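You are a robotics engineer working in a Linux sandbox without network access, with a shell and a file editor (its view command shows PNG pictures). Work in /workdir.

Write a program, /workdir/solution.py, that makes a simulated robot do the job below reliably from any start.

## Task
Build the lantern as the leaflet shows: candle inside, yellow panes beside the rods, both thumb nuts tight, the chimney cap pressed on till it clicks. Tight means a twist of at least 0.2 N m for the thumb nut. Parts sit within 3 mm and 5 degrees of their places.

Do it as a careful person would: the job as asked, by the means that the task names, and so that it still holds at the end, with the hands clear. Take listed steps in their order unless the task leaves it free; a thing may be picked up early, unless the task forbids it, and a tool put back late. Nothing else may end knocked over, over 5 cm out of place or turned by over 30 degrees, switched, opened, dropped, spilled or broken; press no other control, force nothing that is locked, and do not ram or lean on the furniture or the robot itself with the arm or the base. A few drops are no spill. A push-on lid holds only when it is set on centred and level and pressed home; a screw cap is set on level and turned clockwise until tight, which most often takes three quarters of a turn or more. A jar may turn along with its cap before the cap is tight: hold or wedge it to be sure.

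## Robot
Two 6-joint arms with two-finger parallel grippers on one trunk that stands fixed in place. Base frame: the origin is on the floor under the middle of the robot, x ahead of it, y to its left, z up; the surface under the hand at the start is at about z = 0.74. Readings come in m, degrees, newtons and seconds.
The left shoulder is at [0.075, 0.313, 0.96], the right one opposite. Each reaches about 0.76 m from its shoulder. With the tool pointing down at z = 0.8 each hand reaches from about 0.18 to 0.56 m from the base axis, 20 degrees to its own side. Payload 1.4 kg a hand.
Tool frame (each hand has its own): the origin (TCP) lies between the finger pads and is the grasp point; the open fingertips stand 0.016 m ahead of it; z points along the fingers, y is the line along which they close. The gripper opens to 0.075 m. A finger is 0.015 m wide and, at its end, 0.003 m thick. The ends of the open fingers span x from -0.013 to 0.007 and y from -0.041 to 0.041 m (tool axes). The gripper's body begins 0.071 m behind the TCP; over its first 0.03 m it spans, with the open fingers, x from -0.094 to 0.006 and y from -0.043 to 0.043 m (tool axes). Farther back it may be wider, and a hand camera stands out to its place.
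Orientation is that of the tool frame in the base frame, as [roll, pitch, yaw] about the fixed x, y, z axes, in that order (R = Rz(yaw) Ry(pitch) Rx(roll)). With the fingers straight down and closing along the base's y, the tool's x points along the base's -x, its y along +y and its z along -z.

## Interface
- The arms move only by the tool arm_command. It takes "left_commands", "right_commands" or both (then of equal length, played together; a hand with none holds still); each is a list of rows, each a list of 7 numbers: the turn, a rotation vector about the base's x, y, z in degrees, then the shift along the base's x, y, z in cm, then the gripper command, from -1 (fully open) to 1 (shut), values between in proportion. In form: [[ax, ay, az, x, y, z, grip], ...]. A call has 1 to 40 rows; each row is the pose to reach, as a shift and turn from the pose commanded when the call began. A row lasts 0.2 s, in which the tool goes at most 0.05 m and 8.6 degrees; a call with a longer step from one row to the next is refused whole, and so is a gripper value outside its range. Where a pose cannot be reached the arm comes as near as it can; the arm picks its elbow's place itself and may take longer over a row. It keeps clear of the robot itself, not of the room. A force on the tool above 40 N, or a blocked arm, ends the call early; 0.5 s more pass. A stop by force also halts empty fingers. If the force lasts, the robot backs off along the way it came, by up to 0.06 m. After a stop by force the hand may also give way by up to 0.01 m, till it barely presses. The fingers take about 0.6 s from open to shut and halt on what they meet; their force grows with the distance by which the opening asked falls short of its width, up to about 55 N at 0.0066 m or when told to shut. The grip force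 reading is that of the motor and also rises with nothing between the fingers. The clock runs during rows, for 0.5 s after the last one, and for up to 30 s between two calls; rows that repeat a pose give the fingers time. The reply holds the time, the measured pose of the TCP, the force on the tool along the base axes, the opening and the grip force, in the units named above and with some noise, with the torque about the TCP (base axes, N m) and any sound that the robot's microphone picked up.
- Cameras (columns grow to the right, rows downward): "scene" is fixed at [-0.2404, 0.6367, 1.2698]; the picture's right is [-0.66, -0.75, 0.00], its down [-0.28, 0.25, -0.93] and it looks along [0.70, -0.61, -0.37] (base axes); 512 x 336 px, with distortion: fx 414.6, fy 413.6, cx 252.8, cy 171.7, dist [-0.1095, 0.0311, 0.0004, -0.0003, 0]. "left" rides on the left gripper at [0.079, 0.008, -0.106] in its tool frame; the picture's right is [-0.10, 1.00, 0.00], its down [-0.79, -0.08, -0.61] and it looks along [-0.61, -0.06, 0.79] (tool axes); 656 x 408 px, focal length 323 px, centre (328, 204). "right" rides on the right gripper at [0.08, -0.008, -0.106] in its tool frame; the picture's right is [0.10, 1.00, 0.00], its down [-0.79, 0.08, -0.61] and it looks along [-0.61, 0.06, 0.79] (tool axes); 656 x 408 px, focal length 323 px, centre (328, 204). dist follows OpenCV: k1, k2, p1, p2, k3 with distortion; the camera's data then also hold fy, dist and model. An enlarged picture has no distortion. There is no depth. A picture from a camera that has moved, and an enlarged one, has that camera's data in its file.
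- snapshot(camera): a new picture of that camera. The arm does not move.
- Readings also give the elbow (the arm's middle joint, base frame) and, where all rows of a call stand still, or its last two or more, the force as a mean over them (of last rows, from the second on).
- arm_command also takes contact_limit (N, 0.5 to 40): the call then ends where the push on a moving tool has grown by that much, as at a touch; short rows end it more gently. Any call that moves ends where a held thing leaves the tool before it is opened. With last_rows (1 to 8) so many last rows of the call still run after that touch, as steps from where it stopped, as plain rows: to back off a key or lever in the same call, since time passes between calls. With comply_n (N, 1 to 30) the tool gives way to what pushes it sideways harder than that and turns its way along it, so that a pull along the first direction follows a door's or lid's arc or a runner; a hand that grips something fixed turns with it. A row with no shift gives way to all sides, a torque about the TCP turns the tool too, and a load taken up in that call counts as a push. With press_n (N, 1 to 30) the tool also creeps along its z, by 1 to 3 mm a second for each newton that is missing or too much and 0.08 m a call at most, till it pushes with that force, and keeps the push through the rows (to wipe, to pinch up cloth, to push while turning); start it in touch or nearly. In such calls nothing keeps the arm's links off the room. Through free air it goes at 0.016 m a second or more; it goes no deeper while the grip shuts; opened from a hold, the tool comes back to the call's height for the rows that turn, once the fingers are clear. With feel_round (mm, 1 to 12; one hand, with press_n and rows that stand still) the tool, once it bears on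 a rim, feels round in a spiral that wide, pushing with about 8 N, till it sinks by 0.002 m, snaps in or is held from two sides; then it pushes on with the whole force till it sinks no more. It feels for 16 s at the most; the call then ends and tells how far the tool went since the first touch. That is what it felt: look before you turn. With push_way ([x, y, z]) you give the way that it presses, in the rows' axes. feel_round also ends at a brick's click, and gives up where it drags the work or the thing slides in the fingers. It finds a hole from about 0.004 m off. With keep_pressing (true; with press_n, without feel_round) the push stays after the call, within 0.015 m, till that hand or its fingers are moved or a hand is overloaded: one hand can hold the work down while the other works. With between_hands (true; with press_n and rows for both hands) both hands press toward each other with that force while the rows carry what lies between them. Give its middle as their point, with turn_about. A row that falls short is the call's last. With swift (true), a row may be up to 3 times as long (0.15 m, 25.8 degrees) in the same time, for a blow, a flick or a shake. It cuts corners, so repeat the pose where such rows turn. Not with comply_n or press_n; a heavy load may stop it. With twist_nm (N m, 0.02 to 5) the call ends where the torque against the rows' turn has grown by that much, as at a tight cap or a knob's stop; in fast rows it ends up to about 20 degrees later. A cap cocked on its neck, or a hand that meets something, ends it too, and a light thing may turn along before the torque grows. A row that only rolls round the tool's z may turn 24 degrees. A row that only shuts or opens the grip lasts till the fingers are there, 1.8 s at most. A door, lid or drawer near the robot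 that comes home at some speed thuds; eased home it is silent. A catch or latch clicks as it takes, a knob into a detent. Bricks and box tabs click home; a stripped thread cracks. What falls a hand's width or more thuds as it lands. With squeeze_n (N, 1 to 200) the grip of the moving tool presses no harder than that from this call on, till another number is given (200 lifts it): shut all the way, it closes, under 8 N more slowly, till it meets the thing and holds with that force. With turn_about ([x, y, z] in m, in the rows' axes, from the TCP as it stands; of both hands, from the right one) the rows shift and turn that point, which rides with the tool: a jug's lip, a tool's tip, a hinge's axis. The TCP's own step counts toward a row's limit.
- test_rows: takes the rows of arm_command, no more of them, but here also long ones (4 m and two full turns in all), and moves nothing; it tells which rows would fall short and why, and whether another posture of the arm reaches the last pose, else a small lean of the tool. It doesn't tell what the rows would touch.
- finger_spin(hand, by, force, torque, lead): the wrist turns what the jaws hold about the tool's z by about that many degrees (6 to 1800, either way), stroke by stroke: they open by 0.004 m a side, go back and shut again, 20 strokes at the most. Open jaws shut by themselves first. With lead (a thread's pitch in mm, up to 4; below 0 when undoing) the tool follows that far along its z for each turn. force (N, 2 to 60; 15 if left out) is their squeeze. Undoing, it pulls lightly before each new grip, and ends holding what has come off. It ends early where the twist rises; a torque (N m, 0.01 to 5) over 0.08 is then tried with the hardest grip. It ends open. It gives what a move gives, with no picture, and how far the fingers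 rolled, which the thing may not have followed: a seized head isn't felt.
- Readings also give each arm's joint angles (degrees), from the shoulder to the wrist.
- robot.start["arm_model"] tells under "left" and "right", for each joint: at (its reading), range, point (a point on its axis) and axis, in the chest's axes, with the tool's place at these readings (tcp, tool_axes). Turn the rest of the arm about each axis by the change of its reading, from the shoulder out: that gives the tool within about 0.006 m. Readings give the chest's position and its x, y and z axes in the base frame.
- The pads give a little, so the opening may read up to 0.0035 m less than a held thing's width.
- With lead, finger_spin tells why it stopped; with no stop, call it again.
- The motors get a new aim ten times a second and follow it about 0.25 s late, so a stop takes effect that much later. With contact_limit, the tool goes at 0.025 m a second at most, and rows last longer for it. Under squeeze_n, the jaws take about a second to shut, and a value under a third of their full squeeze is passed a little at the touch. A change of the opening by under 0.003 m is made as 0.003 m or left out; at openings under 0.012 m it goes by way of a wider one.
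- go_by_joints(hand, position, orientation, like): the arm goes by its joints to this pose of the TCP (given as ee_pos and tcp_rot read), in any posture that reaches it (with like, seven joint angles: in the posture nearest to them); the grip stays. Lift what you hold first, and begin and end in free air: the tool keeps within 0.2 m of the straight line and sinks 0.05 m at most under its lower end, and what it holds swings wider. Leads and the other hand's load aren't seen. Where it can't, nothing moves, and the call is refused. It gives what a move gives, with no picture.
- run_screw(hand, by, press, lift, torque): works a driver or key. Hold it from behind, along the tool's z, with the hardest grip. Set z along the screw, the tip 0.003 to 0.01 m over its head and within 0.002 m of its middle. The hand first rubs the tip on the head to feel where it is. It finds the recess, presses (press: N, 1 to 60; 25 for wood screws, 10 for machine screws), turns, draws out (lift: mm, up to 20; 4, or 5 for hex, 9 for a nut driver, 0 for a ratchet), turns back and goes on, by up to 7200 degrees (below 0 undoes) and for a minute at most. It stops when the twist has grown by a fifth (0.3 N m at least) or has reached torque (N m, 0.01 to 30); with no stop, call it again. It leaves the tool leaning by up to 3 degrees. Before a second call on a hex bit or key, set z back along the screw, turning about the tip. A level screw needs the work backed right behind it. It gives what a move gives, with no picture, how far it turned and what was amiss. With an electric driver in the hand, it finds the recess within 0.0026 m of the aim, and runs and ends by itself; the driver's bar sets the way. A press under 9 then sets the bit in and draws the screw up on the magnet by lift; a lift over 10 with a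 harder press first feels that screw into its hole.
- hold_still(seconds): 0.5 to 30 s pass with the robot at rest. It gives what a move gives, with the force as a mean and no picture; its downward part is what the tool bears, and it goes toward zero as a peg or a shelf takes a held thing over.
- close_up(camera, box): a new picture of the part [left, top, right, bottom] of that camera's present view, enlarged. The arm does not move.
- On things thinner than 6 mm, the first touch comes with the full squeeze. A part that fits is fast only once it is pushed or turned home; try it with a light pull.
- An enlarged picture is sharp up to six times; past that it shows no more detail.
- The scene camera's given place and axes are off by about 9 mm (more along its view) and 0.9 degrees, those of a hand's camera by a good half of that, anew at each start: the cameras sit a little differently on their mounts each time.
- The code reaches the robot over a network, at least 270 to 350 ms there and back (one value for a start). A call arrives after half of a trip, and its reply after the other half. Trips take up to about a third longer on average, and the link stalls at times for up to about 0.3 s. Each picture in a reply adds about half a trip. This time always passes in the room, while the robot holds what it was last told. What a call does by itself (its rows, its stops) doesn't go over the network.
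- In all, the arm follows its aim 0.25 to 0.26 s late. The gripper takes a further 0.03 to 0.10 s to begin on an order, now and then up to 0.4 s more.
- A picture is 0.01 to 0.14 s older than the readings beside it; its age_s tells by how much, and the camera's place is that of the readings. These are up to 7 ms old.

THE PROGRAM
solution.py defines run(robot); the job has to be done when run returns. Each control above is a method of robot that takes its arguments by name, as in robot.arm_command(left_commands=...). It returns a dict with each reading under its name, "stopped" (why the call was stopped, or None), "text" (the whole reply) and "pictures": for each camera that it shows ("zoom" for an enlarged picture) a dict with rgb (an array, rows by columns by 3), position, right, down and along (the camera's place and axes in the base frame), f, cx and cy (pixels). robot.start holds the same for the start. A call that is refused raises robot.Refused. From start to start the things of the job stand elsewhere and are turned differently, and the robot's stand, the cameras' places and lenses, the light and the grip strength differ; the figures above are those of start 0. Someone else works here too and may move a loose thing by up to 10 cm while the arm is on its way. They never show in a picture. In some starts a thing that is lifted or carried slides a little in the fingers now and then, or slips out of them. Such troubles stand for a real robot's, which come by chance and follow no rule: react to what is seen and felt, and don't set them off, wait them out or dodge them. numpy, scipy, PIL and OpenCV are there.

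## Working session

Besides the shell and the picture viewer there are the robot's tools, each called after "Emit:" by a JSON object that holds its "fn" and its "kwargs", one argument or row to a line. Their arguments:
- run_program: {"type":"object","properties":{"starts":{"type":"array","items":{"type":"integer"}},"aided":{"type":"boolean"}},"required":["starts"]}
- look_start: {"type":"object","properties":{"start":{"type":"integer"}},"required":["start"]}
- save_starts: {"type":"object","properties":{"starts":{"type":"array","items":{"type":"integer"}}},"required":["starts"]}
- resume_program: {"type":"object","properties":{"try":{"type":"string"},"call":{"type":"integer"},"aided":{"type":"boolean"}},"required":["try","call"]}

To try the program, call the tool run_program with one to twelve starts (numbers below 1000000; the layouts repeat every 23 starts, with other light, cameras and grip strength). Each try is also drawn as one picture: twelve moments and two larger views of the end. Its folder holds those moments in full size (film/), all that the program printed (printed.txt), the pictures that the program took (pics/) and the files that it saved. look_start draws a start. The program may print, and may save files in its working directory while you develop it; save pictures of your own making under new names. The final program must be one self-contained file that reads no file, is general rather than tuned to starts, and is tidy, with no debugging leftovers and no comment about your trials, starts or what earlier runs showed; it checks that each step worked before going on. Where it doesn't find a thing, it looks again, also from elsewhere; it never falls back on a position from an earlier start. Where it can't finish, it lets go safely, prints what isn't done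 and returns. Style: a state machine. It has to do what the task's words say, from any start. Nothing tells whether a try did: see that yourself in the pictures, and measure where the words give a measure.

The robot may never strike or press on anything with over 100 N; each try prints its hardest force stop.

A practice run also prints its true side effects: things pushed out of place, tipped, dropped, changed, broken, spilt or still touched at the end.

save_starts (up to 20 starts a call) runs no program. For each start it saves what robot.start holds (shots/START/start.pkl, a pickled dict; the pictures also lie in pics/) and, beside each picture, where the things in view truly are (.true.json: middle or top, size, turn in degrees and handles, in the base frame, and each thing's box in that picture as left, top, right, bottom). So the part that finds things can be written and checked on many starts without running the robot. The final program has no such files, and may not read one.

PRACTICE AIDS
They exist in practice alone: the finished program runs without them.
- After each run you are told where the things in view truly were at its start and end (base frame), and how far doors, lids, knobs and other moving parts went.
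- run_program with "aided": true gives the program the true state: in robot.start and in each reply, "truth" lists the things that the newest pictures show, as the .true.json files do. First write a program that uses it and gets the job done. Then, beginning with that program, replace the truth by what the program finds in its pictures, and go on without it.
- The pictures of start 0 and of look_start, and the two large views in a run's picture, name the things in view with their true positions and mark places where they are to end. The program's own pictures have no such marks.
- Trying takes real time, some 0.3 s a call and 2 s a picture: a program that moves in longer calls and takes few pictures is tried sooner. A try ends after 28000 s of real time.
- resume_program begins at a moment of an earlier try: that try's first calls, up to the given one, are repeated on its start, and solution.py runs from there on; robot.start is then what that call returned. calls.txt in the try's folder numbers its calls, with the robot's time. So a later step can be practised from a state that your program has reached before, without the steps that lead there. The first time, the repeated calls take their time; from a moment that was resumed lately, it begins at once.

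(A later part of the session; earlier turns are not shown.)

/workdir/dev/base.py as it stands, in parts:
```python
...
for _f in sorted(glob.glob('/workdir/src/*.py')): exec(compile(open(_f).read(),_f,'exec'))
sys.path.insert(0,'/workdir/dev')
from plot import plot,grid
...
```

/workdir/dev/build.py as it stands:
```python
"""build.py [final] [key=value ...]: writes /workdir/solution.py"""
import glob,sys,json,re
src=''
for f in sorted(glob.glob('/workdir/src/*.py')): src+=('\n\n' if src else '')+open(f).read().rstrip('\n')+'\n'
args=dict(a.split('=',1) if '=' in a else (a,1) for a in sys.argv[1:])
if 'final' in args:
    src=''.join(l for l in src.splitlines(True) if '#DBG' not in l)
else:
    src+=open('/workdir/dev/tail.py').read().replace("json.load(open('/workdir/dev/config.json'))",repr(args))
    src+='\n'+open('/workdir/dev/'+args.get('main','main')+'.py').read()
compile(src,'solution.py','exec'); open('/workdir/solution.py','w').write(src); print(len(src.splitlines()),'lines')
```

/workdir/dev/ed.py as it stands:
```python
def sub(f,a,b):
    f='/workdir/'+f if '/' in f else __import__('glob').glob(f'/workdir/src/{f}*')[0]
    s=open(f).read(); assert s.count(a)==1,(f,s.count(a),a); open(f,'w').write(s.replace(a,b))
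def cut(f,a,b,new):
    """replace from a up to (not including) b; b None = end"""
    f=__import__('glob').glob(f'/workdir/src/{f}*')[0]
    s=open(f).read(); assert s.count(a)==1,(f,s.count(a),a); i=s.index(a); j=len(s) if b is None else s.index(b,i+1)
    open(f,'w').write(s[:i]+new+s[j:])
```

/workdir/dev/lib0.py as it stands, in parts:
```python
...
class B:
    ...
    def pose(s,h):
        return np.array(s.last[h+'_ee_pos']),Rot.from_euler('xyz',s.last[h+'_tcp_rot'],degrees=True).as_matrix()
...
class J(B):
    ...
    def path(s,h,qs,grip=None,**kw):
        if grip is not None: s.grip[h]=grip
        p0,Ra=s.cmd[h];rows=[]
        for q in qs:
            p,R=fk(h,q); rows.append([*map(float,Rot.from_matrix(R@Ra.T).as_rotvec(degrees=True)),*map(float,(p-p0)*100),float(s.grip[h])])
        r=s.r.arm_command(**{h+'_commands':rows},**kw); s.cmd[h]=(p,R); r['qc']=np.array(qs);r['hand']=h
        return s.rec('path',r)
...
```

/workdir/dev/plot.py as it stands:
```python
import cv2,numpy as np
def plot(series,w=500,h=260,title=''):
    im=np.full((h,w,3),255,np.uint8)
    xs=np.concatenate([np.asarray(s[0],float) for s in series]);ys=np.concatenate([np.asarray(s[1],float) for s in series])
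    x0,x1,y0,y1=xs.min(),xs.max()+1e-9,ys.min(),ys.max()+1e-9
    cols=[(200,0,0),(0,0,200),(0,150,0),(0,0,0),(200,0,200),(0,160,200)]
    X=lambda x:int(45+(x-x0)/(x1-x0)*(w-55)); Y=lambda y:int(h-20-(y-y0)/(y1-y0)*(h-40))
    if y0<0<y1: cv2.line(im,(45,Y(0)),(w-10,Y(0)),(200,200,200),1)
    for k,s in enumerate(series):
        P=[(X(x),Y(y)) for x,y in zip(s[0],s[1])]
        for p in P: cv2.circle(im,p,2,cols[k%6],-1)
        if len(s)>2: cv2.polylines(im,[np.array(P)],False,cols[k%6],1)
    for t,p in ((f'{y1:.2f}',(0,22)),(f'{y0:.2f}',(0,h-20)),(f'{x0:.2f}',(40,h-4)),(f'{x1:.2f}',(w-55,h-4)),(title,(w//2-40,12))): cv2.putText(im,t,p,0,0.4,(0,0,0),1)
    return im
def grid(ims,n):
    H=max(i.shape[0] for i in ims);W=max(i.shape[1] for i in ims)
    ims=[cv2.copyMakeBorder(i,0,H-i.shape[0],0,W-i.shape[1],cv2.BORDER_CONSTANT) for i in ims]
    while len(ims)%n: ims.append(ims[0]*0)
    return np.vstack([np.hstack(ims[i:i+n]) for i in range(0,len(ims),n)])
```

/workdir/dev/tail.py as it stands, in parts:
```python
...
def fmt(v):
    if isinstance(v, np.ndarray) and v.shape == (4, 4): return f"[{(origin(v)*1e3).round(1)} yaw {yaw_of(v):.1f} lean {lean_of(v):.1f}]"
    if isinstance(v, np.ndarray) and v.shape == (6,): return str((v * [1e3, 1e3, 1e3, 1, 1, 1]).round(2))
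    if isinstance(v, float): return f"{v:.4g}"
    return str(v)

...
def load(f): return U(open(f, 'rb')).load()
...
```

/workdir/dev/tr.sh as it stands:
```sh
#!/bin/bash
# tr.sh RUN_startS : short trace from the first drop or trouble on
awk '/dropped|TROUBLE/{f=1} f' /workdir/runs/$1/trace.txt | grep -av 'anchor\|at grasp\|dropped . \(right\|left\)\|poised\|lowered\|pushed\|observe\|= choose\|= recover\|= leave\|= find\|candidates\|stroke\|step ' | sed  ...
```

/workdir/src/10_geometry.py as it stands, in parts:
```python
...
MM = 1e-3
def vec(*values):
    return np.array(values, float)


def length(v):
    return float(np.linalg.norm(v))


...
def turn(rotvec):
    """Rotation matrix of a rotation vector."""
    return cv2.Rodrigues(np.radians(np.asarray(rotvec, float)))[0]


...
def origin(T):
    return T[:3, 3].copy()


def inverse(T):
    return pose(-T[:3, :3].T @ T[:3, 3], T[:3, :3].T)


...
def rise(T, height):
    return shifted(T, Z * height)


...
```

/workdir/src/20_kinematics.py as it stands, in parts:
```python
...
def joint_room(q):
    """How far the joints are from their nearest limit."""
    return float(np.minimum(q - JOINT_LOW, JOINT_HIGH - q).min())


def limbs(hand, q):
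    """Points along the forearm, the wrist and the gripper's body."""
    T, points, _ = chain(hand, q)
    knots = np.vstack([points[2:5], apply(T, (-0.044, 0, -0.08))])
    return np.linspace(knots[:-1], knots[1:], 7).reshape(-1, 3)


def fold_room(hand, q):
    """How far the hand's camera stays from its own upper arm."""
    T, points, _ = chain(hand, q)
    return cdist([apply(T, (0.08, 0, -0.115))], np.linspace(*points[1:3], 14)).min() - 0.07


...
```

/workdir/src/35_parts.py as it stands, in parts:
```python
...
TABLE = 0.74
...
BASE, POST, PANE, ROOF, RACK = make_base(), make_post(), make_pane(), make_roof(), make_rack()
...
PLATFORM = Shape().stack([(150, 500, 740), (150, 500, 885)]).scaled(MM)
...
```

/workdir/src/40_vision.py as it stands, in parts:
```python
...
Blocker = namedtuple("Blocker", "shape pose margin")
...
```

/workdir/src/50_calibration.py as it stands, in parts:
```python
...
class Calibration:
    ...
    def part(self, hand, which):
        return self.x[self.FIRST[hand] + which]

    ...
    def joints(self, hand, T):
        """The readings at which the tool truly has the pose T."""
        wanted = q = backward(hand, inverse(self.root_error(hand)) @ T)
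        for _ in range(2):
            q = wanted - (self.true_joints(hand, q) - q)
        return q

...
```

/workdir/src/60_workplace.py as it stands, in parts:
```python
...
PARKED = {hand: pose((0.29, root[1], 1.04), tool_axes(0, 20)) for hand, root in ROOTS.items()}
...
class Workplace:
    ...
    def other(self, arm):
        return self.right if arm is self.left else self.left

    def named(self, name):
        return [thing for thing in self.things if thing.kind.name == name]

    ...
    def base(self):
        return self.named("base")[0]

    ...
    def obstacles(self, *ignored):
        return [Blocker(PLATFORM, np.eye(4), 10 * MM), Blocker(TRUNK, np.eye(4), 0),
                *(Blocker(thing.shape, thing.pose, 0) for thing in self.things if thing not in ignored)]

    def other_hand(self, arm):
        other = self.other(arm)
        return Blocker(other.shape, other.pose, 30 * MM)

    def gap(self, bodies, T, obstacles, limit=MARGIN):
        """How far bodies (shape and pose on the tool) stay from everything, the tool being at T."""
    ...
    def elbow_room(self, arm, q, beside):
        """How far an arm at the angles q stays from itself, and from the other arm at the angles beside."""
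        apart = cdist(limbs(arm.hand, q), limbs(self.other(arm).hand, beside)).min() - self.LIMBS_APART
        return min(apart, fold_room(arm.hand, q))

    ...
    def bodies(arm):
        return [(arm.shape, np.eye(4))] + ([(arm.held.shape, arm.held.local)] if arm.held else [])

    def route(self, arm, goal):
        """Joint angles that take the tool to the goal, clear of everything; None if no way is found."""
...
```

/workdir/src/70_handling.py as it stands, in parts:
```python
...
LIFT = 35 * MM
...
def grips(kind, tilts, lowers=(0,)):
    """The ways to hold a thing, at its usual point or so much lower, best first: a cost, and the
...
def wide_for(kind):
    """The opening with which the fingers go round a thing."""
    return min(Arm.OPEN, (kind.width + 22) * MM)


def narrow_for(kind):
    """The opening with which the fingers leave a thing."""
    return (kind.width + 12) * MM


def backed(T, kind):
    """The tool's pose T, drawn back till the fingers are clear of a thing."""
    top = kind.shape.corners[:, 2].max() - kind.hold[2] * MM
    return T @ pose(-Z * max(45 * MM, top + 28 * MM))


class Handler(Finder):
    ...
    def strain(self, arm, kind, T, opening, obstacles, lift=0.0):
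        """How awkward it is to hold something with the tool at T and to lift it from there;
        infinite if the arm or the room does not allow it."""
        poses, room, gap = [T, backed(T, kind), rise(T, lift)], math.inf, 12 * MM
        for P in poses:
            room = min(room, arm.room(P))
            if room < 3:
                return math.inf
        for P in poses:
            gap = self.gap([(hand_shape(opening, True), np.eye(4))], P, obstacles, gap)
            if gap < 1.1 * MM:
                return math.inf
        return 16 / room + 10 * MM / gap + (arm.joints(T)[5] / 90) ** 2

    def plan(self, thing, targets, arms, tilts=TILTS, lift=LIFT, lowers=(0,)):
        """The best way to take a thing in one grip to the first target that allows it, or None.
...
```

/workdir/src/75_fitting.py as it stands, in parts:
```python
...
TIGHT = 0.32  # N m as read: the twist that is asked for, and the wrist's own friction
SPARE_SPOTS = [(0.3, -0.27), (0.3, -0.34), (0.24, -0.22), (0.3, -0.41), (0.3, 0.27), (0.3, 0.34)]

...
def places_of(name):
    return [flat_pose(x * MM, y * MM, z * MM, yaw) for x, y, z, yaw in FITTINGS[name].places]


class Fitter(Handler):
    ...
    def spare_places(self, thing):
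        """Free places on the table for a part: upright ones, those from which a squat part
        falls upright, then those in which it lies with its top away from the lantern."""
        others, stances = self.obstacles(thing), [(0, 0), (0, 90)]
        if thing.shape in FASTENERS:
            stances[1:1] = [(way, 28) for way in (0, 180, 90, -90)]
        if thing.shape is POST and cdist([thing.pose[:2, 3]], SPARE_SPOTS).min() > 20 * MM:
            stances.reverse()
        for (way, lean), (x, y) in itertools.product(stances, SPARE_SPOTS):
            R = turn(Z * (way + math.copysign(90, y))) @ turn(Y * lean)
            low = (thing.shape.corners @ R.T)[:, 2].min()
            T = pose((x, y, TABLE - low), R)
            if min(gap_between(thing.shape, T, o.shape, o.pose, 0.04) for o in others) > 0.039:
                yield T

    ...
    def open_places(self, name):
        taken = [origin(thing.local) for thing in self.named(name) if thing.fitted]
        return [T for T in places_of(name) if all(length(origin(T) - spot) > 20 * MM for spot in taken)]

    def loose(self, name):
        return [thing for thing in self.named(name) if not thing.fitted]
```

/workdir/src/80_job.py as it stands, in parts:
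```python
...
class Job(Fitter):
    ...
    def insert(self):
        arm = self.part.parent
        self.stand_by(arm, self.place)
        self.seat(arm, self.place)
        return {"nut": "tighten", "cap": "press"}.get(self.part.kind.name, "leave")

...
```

Emit:
{"fn": "resume_program", "kwargs": {
  "try": "043_start206",
  "call": 226,
  "aided": true
}}

```text
start 206: the program ran to its end; ended at 591 s after 35 calls; force stops 0; side effects: lamp post is still touched; picture: runs/044_start206/film.png
truly, at the start (base frame, m): lantern base middle [0.494, 0.069, 0.813], turned -84.0 degrees; grooved post middle [0.622, 0.244, 0.812], turned -89.0 degrees; grooved post middle [0.576, 0.243, 0.812], turned -89.0 degrees; grooved post middle [0.53, 0.242, 0.812], turned -89.0 degrees; grooved post middle [0.484, 0.242, 0.812], turned -89.0 degrees; red glass pane middle [0.619, 0.35, 0.802], turned -89.0 degrees; red glass pane middle [0.573, 0.349, 0.802], turned -89.0 degrees; yellow glass pane middle [0.53, 0.348, 0.802], turned -89.0 degrees; yellow glass pane middle [0.484, 0.348, 0.802], turned -89.0 degrees; pillar candle middle [0.419, -0.093, 0.77], turned -133.0 degrees; lantern roof middle [0.64, -0.268, 0.781], turned -178.0 degrees; thumb nut middle [0.416, -0.21, 0.747], turned 98.0 degrees; thumb nut middle [0.485, -0.237, 0.757], turned 90.0 degrees; chimney cap middle [0.432, -0.37, 0.752], turned 103.0 degrees; square parts board middle [0.56, -0.21, 0.745], turned -90.0 degrees; teal t-shirt middle [0.503, 0.589, 0.772], its own corners (two of the hem, then the upper outer ends) [[0.424, 0.585, 0.741], [0.496, 0.593, 0.741], [0.552, 0.491, 0.741], [0.448, 0.666, 0.741]], the middle of its top edge [0.587, 0.566, 0.745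], 20% lying open
truly, at the end (base frame, m): lantern base middle [0.282, -0.018, 0.813], turned -83.0 degrees; grooved post middle [0.309, 0.332, 0.783], turned 180.0 degrees; grooved post middle [0.238, -0.074, 0.808], turned -173.0 degrees; grooved post middle [0.338, -0.062, 0.808], turned -173.0 degrees; grooved post middle [0.326, 0.038, 0.808], turned -173.0 degrees; red glass pane middle [0.619, 0.35, 0.802], turned -89.0 degrees; red glass pane middle [0.573, 0.349, 0.802], turned -89.0 degrees; yellow glass pane middle [0.53, 0.348, 0.802], turned -89.0 degrees; yellow glass pane middle [0.484, 0.348, 0.802], turned -89.0 degrees; pillar candle middle [0.282, -0.019, 0.794], turned -126.0 degrees; lantern roof middle [0.64, -0.268, 0.781], turned -178.0 degrees; thumb nut middle [0.416, -0.21, 0.747], turned 98.0 degrees; thumb nut middle [0.485, -0.237, 0.757], turned 90.0 degrees; chimney cap middle [0.432, -0.37, 0.752], turned 103.0 degrees; pane stand middle [0.552, 0.309, 0.757], turned -89.0 degrees; teal t-shirt middle [0.503, 0.589, 0.772], its own corners (two of the hem, then the upper outer ends) [[0.424, 0.585, 0.741], [0.496, 0.593, 0.741], [0.552, 0.491, 0.741], [0.448, 0.666, 0.741]], the middle of its top edge [0.587, 0.566, 0.745], 20% lying open
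```

```bash
cd /workdir && dev/tr.sh 044_start206 200; tail -12 runs/044_start206/replies.txt | cut -c1-420
```

```text
236 t510 TROUBLE regrip no way to take the post
242 t525 identify post share 0.98 n 844 [[518.   91.8 745.8] yaw 46.3 lean 89.0]
242 t525 found post [[518.   91.8 745.8] yaw 46.3 lean 89.0]
242 t525 == regrip post
244 t536 refresh post share 0.99 n 445 [[517.1  93.7 747.3] yaw 87.1 lean 88.9] [-1.51  1.59  1.38  0.95 -0.05  0.79]
247 t543 shut 0.0129 [-0.03  0.71 -1.13  0.04  0.1   0.02]
253 t561 == regrip post
256 t574 refresh post share 1.00 n 445 [[307.6 274.9 747.8] yaw 4.3 lean 89.7] [-0.78 -7.48  4.03 -0.46 -0.3  -4.21]
259 t582 shut 0.0133 [ 0.17 -1.16 -1.64  0.22 -0.16  0.12]
261 t590 TROUBLE regrip no free way for the left arm
261 t590 TROUBLE recover no free way for the left arm
261 t590 TROUBLE recover no free way for the left arm
261 t590 END
#250 arm_command {'left_commands': 6} t: 556.4 | left_ee_pos: [0.2972, 0.3296, 0.7583] | left_tcp_rot: [-176.9, 0.8, 92.9] | left_force: [-1.2, -0.3, 10.4] | left_moment: [-0.18, -0.04, -0.05] | left_opening: 0.0129 | left_gripper_force: 58.1 | left_joint angles: [2.7, 20.2, 0.0, 139.5, 23.3, 88.9, -84.5] | right_ee_pos: [0.3353, -0.016, 0.8837] | right_tcp_rot: [179.6, 59.5, -83.4] | right_force: [1.4, 0.9, -0.4] | 
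#251 arm_command {'left_commands': 2} t: 557.7 | left_ee_pos: [0.3034, 0.3351, 0.7607] | left_tcp_rot: [-178.3, -1.2, 92.9] | left_force: [4.0, -0.3, -3.0] | left_moment: [-0.01, 0.07, -0.07] | left_opening: 0.0129 | left_gripper_force: 58.7 | left_joint angles: [2.7, 20.1, 0.0, 139.2, 22.6, 91.0, -84.3] | right_ee_pos: [0.3353, -0.0161, 0.8837] | right_tcp_rot: [179.6, 59.5, -83.4] | right_force: [0.4, 1.1, -0.5] | 
#252 arm_command {'left_commands': 1} t: 558.9 | left_ee_pos: [0.3036, 0.3355, 0.7604] | left_tcp_rot: [-178.2, -1.3, 92.8] | left_force: [-0.7, -1.0, 1.5] | left_moment: [0.04, -0.04, 0.06] | left_opening: 0.026 | left_gripper_force: 0.1 | left_joint angles: [2.7, 20.2, 0.0, 139.1, 22.5, 91.1, -84.4] | right_ee_pos: [0.3353, -0.016, 0.8837] | right_tcp_rot: [179.6, 59.5, -83.4] | right_force: [0.4, 0.4, -0.5] | righ
#253 arm_command {'left_commands': 6} t: 561.0 | left_ee_pos: [0.3032, 0.333, 0.8066] | left_tcp_rot: [-178.4, -1.2, 92.7] | left_force: [0.6, 1.1, -2.5] | left_moment: [0.01, -0.08, -0.04] | left_opening: 0.026 | left_gripper_force: 0.0 | left_joint angles: [3.3, 10.8, 0.0, 136.4, 34.5, 91.0, -83.9] | right_ee_pos: [0.3353, -0.016, 0.8837] | right_tcp_rot: [179.6, 59.5, -83.4] | right_force: [0.5, 0.6, -0.3] | right
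#254 arm_command {'left_commands': 39} t: 571.1 | left_ee_pos: [0.305, 0.3588, 0.8023] | left_tcp_rot: [-177.6, -28.7, -96.5] | left_force: [0.3, 0.3, -1.0] | left_moment: [0.05, -0.15, -0.06] | left_opening: 0.0359 | left_gripper_force: 0.1 | left_joint angles: [-35.2, 32.2, 0.0, 119.1, 46.9, 67.3, 45.3] | right_ee_pos: [0.3353, -0.0161, 0.8838] | right_tcp_rot: [179.7, 59.5, -83.4] | right_force: [0.8, 1.0, 0.4] | 
#255 arm_command {'left_commands': 12} t: 574.4 | left_ee_pos: [0.3057, 0.3565, 0.7989] | left_tcp_rot: [176.3, -32.2, -85.1] | left_force: [0.0, -0.9, -1.1] | left_moment: [0.01, -0.01, 0.0] | left_opening: 0.0359 | left_gripper_force: 0.1 | left_joint angles: [-36.6, 34.7, 0.0, 118.8, 48.2, 65.2, 52.4] | right_ee_pos: [0.3353, -0.016, 0.8839] | right_tcp_rot: [179.7, 59.5, -83.3] | right_force: [1.6, 0.6, 0.1] | ri
#256 close_up {'camera': 'left', 'box': [108.54225397665502, 0.0, 519.5562068833617, 255.63062924685417]} 1.60 times; it has an f, cx and cy of its own
#257 arm_command {'left_commands': 16} t: 579.3 | left_ee_pos: [0.3143, 0.3406, 0.7635] | left_tcp_rot: [-178.5, -31.9, -87.3] | left_force: [1.1, -0.2, 0.3] | left_moment: [0.09, 0.03, 0.0] | left_opening: 0.0359 | left_gripper_force: 0.0 | left_joint angles: [-34.1, 38.4, 0.0, 123.7, 34.6, 62.3, 54.8] | right_ee_pos: [0.3353, -0.016, 0.8839] | right_tcp_rot: [179.7, 59.5, -83.3] | right_force: [-0.2, 0.3, -0.8] | r
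#258 arm_command {'left_commands': 1, 'squeeze_n': 200} t: 580.9 | left_ee_pos: [0.3141, 0.3398, 0.7638] | left_tcp_rot: [-178.3, -32.0, -87.6] | left_force: [-0.1, -0.7, 0.4] | left_moment: [0.05, 0.05, 0.01] | left_opening: 0.0133 | left_gripper_force: 58.1 | left_joint angles: [-34.1, 38.4, 0.0, 123.8, 34.5, 62.2, 54.6] | right_ee_pos: [0.3353, -0.016, 0.8839] | right_tcp_rot: [179.7, 59.5, -83.3] | right_force: [
#259 arm_command {'left_commands': 2} t: 582.2 | left_ee_pos: [0.3141, 0.3398, 0.7638] | left_tcp_rot: [-178.3, -32.0, -87.6] | left_force: [-0.5, -0.3, 1.2] | left_mean force: [-0.04, 0.02, 0.85] | left_moment: [0.04, 0.02, -0.01] | left_opening: 0.0133 | left_gripper_force: 58.2 | left_joint angles: [-34.1, 38.4, 0.0, 123.8, 34.5, 62.2, 54.6] | right_ee_pos: [0.3353, -0.016, 0.8839] | right_tcp_rot: [179.7, 59.5, -
#260 arm_command {'left_commands': 6} t: 584.3 | left_ee_pos: [0.3146, 0.3376, 0.7991] | left_tcp_rot: [-178.1, -32.5, -87.8] | left_force: [-0.6, -0.8, -1.7] | left_moment: [0.03, -0.01, -0.01] | left_opening: 0.0133 | left_gripper_force: 58.0 | left_joint angles: [-33.8, 31.8, 0.0, 123.7, 41.3, 61.6, 54.7] | right_ee_pos: [0.3353, -0.0161, 0.884] | right_tcp_rot: [179.7, 59.5, -83.3] | right_force: [0.2, 0.9, -0.9]
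#261 arm_command {'right_commands': 26} t: 590.5 | left_ee_pos: [0.3148, 0.3377, 0.7991] | left_tcp_rot: [-178.0, -32.5, -87.8] | left_force: [0.2, 0.4, -0.4] | left_moment: [0.04, 0.0, -0.02] | left_opening: 0.0133 | left_gripper_force: 57.8 | left_joint angles: [-33.8, 31.8, 0.0, 123.6, 41.3, 61.6, 54.7] | right_ee_pos: [0.2879, -0.3045, 1.0317] | right_tcp_rot: [-178.1, 17.3, -178.8] | right_force: [-0.6, 1.1, -2.
```

View /workdir/runs/044_start206/film.png

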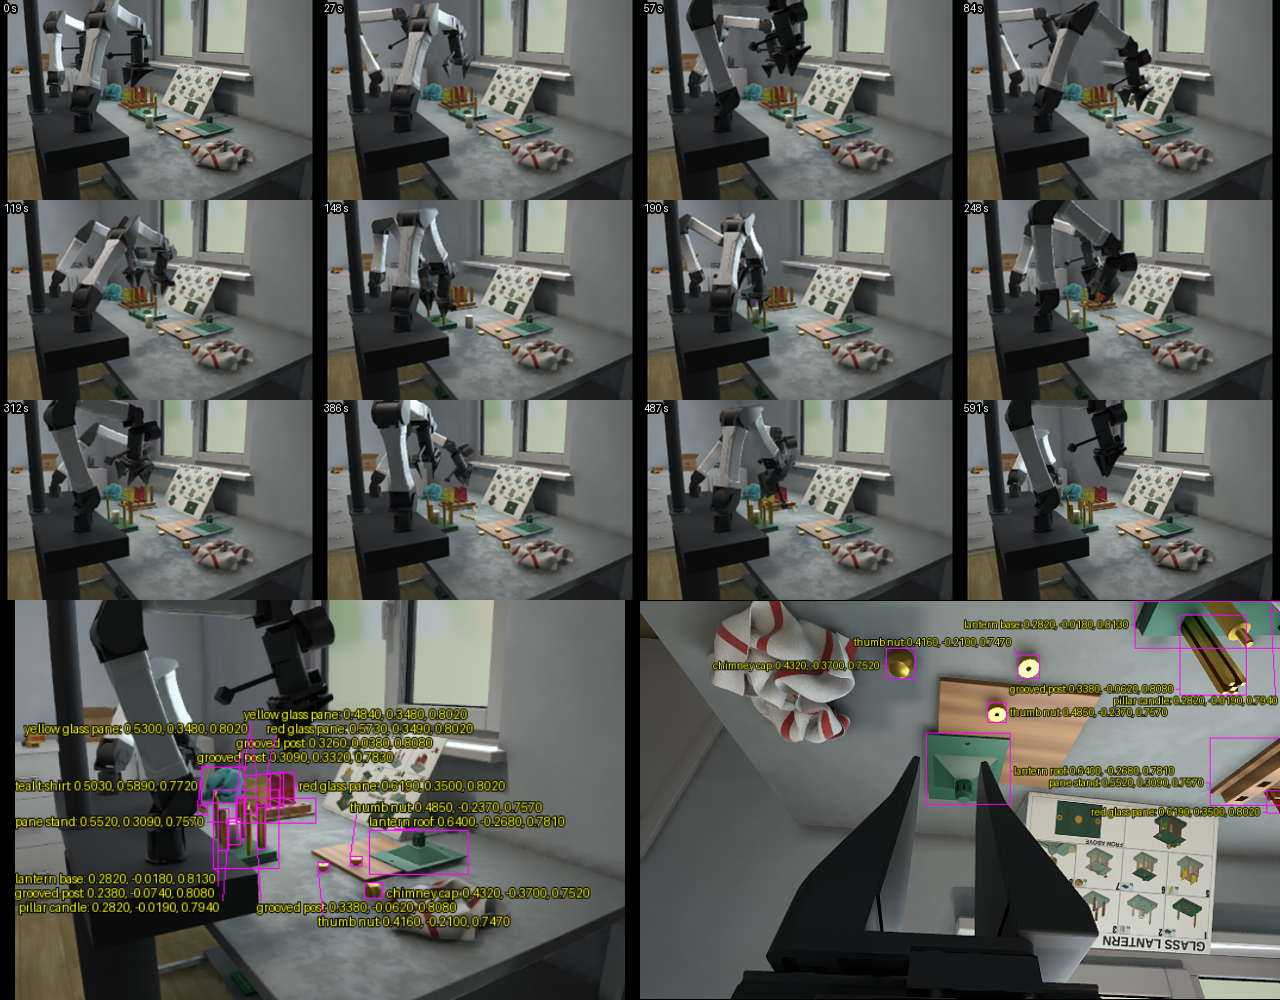

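```bash
cd /workdir && cat > dev/x_.py <<'E'
from base import *
job=load('/workdir/runs/044_start206/ck/253.pkl'); self=job
th=job.loose('post')[0]; print(fmt(th.pose), th.pose[:3,2], fmt(job.base.pose), [origin(p) for p in job.open_places('post')])
kind=th.kind
posts=[t for t in job.named('post') if t.fitted]
for place in places_of('post'):
    target=job.base.pose@place
    mine=[t for t in posts if length(origin(t.local)-origin(place))<.01]
    there=[*job.obstacles(th,*mine), Blocker(POST,target,0)]
    out=[]
    for arm in job.arms:
        for tilt in (30,-30,45,-45,60,-60,75,-75,90,-90):
            cost,alike=grips(kind,(tilt,))[0]
            s=[job.strain(arm,kind,target@G,narrow_for(kind),there,18*MM+LIFT/2) for G in alike]
            if min(s)<99: out.append(f'{arm.hand[0]}{tilt}:{min(s):.1f}')
    print((origin(target)*1e3).round(),*out)
for tilt in (30,-30,45,-45,60,-60):
  out=[]
  for x,y in ((.3,.27),(.38,.15),(.3,.15)):
   for hd in range(0,360,30):
    R=turn(Z*hd)@turn(Y*90); T=pose(vec(x,y,TABLE+.007)-R@POST.middle,R)
    here=[*job.obstacles(th),Blocker(POST,T,0)]
    s=min(job.strain(job.left,kind,T@G,wide_for(kind),here,LIFT) for c,alike in grips(kind,(tilt,)) for G in alike)
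    if s<99: out.append(f'{hd}:{s:.0f}')
   out.append('|')
  print(tilt,*out)
p=job.plan(th,job.spare_places(th),job.arms,lowers=range(0,97,24)); print(p.arm.hand,fmt(p.end),fmt(p.end@p.grip),p.arm.joints(p.end@p.grip),fold_room('left',p.arm.joints(p.end@p.grip)), p.arm.joints(th.pose@p.grip))
E
cd dev && python3 x_.py
```

```text
[[300.1 270.8 747. ] yaw 90.0 lean 90.0] [0. 1. 0.] [[284.8 -14.4 740. ] yaw -82.7 lean 0.0] [array([-0.05 , -0.05 ,  0.006])]
[229.  29. 746.] l30:2.7 l45:6.0 r30:2.5 r45:2.9
[328.  41. 746.] l30:2.4 l45:2.6 l60:3.6 r30:2.4 r45:2.4 r60:2.6 r75:3.8
[242. -70. 746.] l30:2.4 l45:2.6 r30:3.0 r-30:7.4 r45:4.6
[341. -58. 746.] l30:2.3 l45:2.3 l60:2.6 l75:4.7 r30:2.4 r-30:4.6 r45:2.8 r-45:4.2 r60:2.9 r-60:4.0 r75:3.4 r-75:5.1
30 | | |
-30 | | |
45 | | |
-45 | | |
60 60:7 90:7 300:7 330:10 | 90:8 | 30:8 60:7 90:9 |
-60 90:11 | 90:8 120:9 | 60:12 90:10 |
left [[ 300. -340.  740.] yaw -90.0 lean 0.0] [[ 300.  -328.7  808.5] yaw 90.0 lean 120.0] [-63.8125  68.0435  55.5402   0.0855 -24.5956 -10.2655] 0.30969357886697824 [ 33.1156  39.7962 122.4845  37.8425 -25.9296  55.8497]
```

```bash
cd /workdir && python3 - <<'E'
import sys; sys.path.insert(0,'/workdir/dev')
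from ed import *
sub('70','''            if room < 3:
                return math.inf
        for P in poses:
''','''            if room < 3:
                return math.inf
        if self.elbow_room(arm, arm.joints(T), other.joints(PARKED[other.hand])) < 0:
            return math.inf
        for P in poses:
''')
sub('70','''        poses, room, gap = [T, backed(T, kind), rise(T, lift)], math.inf, 12 * MM
''','''        poses, room, gap, other = [T, backed(T, kind), rise(T, lift)], math.inf, 12 * MM, self.other(arm)
''')
E
cat > dev/x_.py <<'E'
from base import *
job=load('/workdir/runs/044_start206/ck/253.pkl'); self=job
th=job.loose('post')[0]; t=time.time()
p=job.plan(th,job.spare_places(th),job.arms,lowers=range(0,97,24)); print(p.arm.hand,fmt(p.end),fmt(p.end@p.grip),p.arm.joints(p.end@p.grip),time.time()-t)
# how near do the plans of earlier runs come to the new limit?
worst={}
for f in glob.glob('/workdir/runs/03[789]_*/ck/*.pkl'):
    job=load(f)
    if job.state=='fetch':
        w=job.way; o=job.other(w.arm)
        for T in (job.part.pose@w.grip,w.end@w.grip):
            e=job.elbow_room(w.arm,w.arm.joints(T),o.joints(PARKED[o.hand])); k=job.part.kind.name
            worst[k]=min(worst.get(k,1),round(e,3))
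print(worst)
E
cd dev && python3 x_.py
```

```text
left [[ 300. -340.  740.] yaw -90.0 lean 0.0] [[ 300.  -328.7  808.5] yaw 90.0 lean 120.0] [-63.8125  68.0435  55.5402   0.0855 -24.5956 -10.2655] 1.1721725463867188
{'nut': np.float64(0.073), 'yellow pane': np.float64(0.102), 'roof': np.float64(0.153), 'red pane': np.float64(0.146), 'post': np.float64(0.081), 'cap': np.float64(0.118), 'candle': np.float64(0.075)}
```

```bash
cd /workdir && cat > dev/x_.py <<'E'
from base import *
job=load('/workdir/runs/044_start206/ck/261.pkl'); self=job
arm=job.left; th=arm.held
T=pose((.3,-.34,TABLE),turn(Z*-90)); 
for spin in range(0,360,90):
    tool=T@pose(R=turn(Z*spin))@inverse(th.local); goal=rise(tool,.018); q=arm.joints(goal)
    if joint_room(q)>3:
        obstacles=[*self.obstacles(arm.held), self.other_hand(arm)]
        print(spin,q,[(o.shape is PLATFORM, round(self.gap(self.bodies(arm),goal,[o]),4)) for o in obstacles if self.gap(self.bodies(arm),goal,[o],)<.017],self.elbow_room(arm,q,job.right.q))
        print('start',self.gap(self.bodies(arm),arm.aimed,obstacles))
        t=time.time(); print(self.route(arm,goal) is not None,time.time()-t)
        print(limbs('left',q)[::3])
E
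cd dev && python3 x_.py
```

```text
0 [-63.7063  65.5794  56.0214   2.0967 -24.6856 -10.3289] [(False, np.float64(0.0126))] 0.05497786456618933
start 0.022
True 2.54520845413208
[[ 0.1753  0.0666  1.0691]
 [ 0.1931  0.0307  1.0563]
 [ 0.2108 -0.0052  1.0434]
 [ 0.2285 -0.0411  1.0305]
 [ 0.2463 -0.077   1.0176]
 [ 0.264  -0.1128  1.0047]
 [ 0.2817 -0.1487  0.9919]]
```

```bash
cd /workdir && python3 - <<'E'
import sys; sys.path.insert(0,'/workdir/dev')
from ed import *
sub('75','(0.3, -0.41), (0.3, 0.27), (0.3, 0.34)]','(0.3, -0.41), (0.3, 0.34), (0.3, 0.27)]')
sub('75','''        for (way, lean), (x, y) in itertools.product(stances, SPARE_SPOTS):''','''        spots = SPARE_SPOTS[::-1] if thing.shape is POST else SPARE_SPOTS
        for (way, lean), (x, y) in itertools.product(stances, spots):''')
E
python3 dev/build.py setbacks=6 ck=043_start206/ck/226 'until=fetch:red pane'
```

```text
2592 lines
```

Emit:
{"fn": "resume_program", "kwargs": {
  "try": "043_start206",
  "call": 226,
  "aided": true
}}

```text
start 206: the program ran to its end; ended at 691 s after 82 calls; force stops 0; side effects: none; picture: runs/045_start206/film.png
truly, at the start (base frame, m): lantern base middle [0.494, 0.069, 0.813], turned -84.0 degrees; grooved post middle [0.622, 0.244, 0.812], turned -89.0 degrees; grooved post middle [0.576, 0.243, 0.812], turned -89.0 degrees; grooved post middle [0.53, 0.242, 0.812], turned -89.0 degrees; grooved post middle [0.484, 0.242, 0.812], turned -89.0 degrees; red glass pane middle [0.619, 0.35, 0.802], turned -89.0 degrees; red glass pane middle [0.573, 0.349, 0.802], turned -89.0 degrees; yellow glass pane middle [0.53, 0.348, 0.802], turned -89.0 degrees; yellow glass pane middle [0.484, 0.348, 0.802], turned -89.0 degrees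; pillar candle middle [0.419, -0.093, 0.77], turned -133.0 degrees; lantern roof middle [0.64, -0.268, 0.781], turned -178.0 degrees; thumb nut middle [0.416, -0.21, 0.747], turned 98.0 degrees; thumb nut middle [0.485, -0.237, 0.757], turned 90.0 degrees; chimney cap middle [0.432, -0.37, 0.752], turned 103.0 degrees; square parts board middle [0.56, -0.21, 0.745], turned -90.0 degrees; teal t-shirt middle [0.503, 0.589, 0.772], its own corners (two of the hem, then the upper outer ends) [[0.424, 0.585, 0.741], [0.496, 0.593, 0.741], [0.552, 0.491, 0.741], [0.448, 0.666, 0.741]], the middle of its top edge [0.587, 0.566, 0.745], 20% lying open
truly, at the end (base frame, m): lantern base middle [0.282, -0.018, 0.813], turned -83.0 degrees; grooved post middle [0.227, 0.026, 0.808], turned 8.0 degrees; grooved post middle [0.238, -0.074, 0.808], turned -173.0 degrees; grooved post middle [0.338, -0.062, 0.808], turned -173.0 degrees; grooved post middle [0.326, 0.038, 0.808], turned -173.0 degrees; red glass pane middle [0.514, 0.347, 0.802], turned -91.0 degrees; red glass pane middle [0.468, 0.347, 0.802], turned -91.0 degrees; yellow glass pane middle [0.42, 0.348, 0.802], turned -91.0 degrees; yellow glass pane middle [0.374, 0.348, 0.802], turned -91.0 degrees; pillar candle middle [0.282, -0.019, 0.794], turned -126.0 degrees; lantern roof middle [0.64, -0.268, 0.781], turned -178.0 degrees; thumb nut middle [0.416, -0.21, 0.747], turned 98.0 degrees; thumb nut middle [0.485, -0.237, 0.757], turned 90.0 degrees; chimney cap middle [0.432, -0.37, 0.752], turned 103.0 degrees; pane stand middle [0.442, 0.308, 0.757], turned -91.0 degrees; teal t-shirt middle [0.503, 0.589, 0.772], its own corners (two of the hem, then the upper outer ends) [[0.424, 0.585, 0.741],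 [0.496, 0.593, 0.741], [0.552, 0.491, 0.741], [0.448, 0.666, 0.741]], the middle of its top edge [0.587, 0.566, 0.745], 20% lying open
```

```bash
cd /workdir && dev/tr.sh 045_start206 200
```

```text
236 t510 TROUBLE regrip no way to take the post
242 t525 identify post share 0.96 n 844 [[518.1  91.1 745.8] yaw -125.5 lean 88.5]
242 t525 found post [[518.1  91.1 745.8] yaw -125.5 lean 88.5]
242 t525 == regrip post
244 t536 refresh post share 0.99 n 481 [[517.   92.3 746.5] yaw -122.5 lean 88.8] [ 0.7  -1.4   0.7  -1.35 -0.27  0.12]
247 t543 shut 0.0131 [ 0.17 -0.44  0.77 -0.08  0.12 -0.02]
253 t560 == regrip post
255 t566 refresh post share 0.96 n 423 [[305.6 271.4 747.9] yaw -75.2 lean 89.9] [ 0.87  4.56  1.   -0.5   0.13  0.03]
258 t573 shut 0.0131 [-0.14  0.96 -0.27  0.08  0.04  0.09]
265 t593 == fetch post
268 t606 refresh post share 0.92 n 668 [[297.8 261.  740.8] yaw 89.8 lean 0.3] [-6.88  1.34  0.8  -0.05  0.29 -0.16]
271 t614 shut 0.0131 [-0.43 -0.43  0.4   0.15 -0.01 -0.21]
272 t616 == insert 
295 t661 == draw_rack 
297 t670 refresh rack share 0.92 n 528 [[552.4 314.7 739.9] yaw 1.5 lean 0.2] [ 0.3   1.01 -0.34  0.04 -0.73  0.22]
300 t678 shut 0.0317 [-0.43  0.06  0.58  0.12 -0.01  0.07]
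301 t680 slide [[524.1 313.7 740.2] yaw 1.3 lean 0.4] 4.891 [ 1.21 -0.1   0.8  -0.01 -0.03  0.59] [0.0317]
302 t682 slide [[496.1 313.7 740.1] yaw 1.3 lean 0.3] 4.822 [0.76 0.35 0.23 0.   0.07 0.98] [0.0317]
303 t684 slide [[468.  313.7 740.1] yaw 1.3 lean 0.1] 4.759 [ 0.71 -0.52  0.29  0.03  0.16  1.18] [0.0317]
304 t686 slide [[440.  313.7 740. ] yaw 1.3 lean 0.0] 4.675 [ 0.91  0.43  0.09 -0.03  0.35  1.49] [0.0317]
308 t691 refresh rack share 0.95 n 509 [[442.7 312.1 739.8] yaw -0.3 lean 0.3] [ 3.54 -2.13 -0.24 -0.04 -0.29 -1.62]
308 t691 == fetch red pane
308 t691 END
```

```bash
cd /workdir && python3 dev/build.py
```

```text
2592 lines
```

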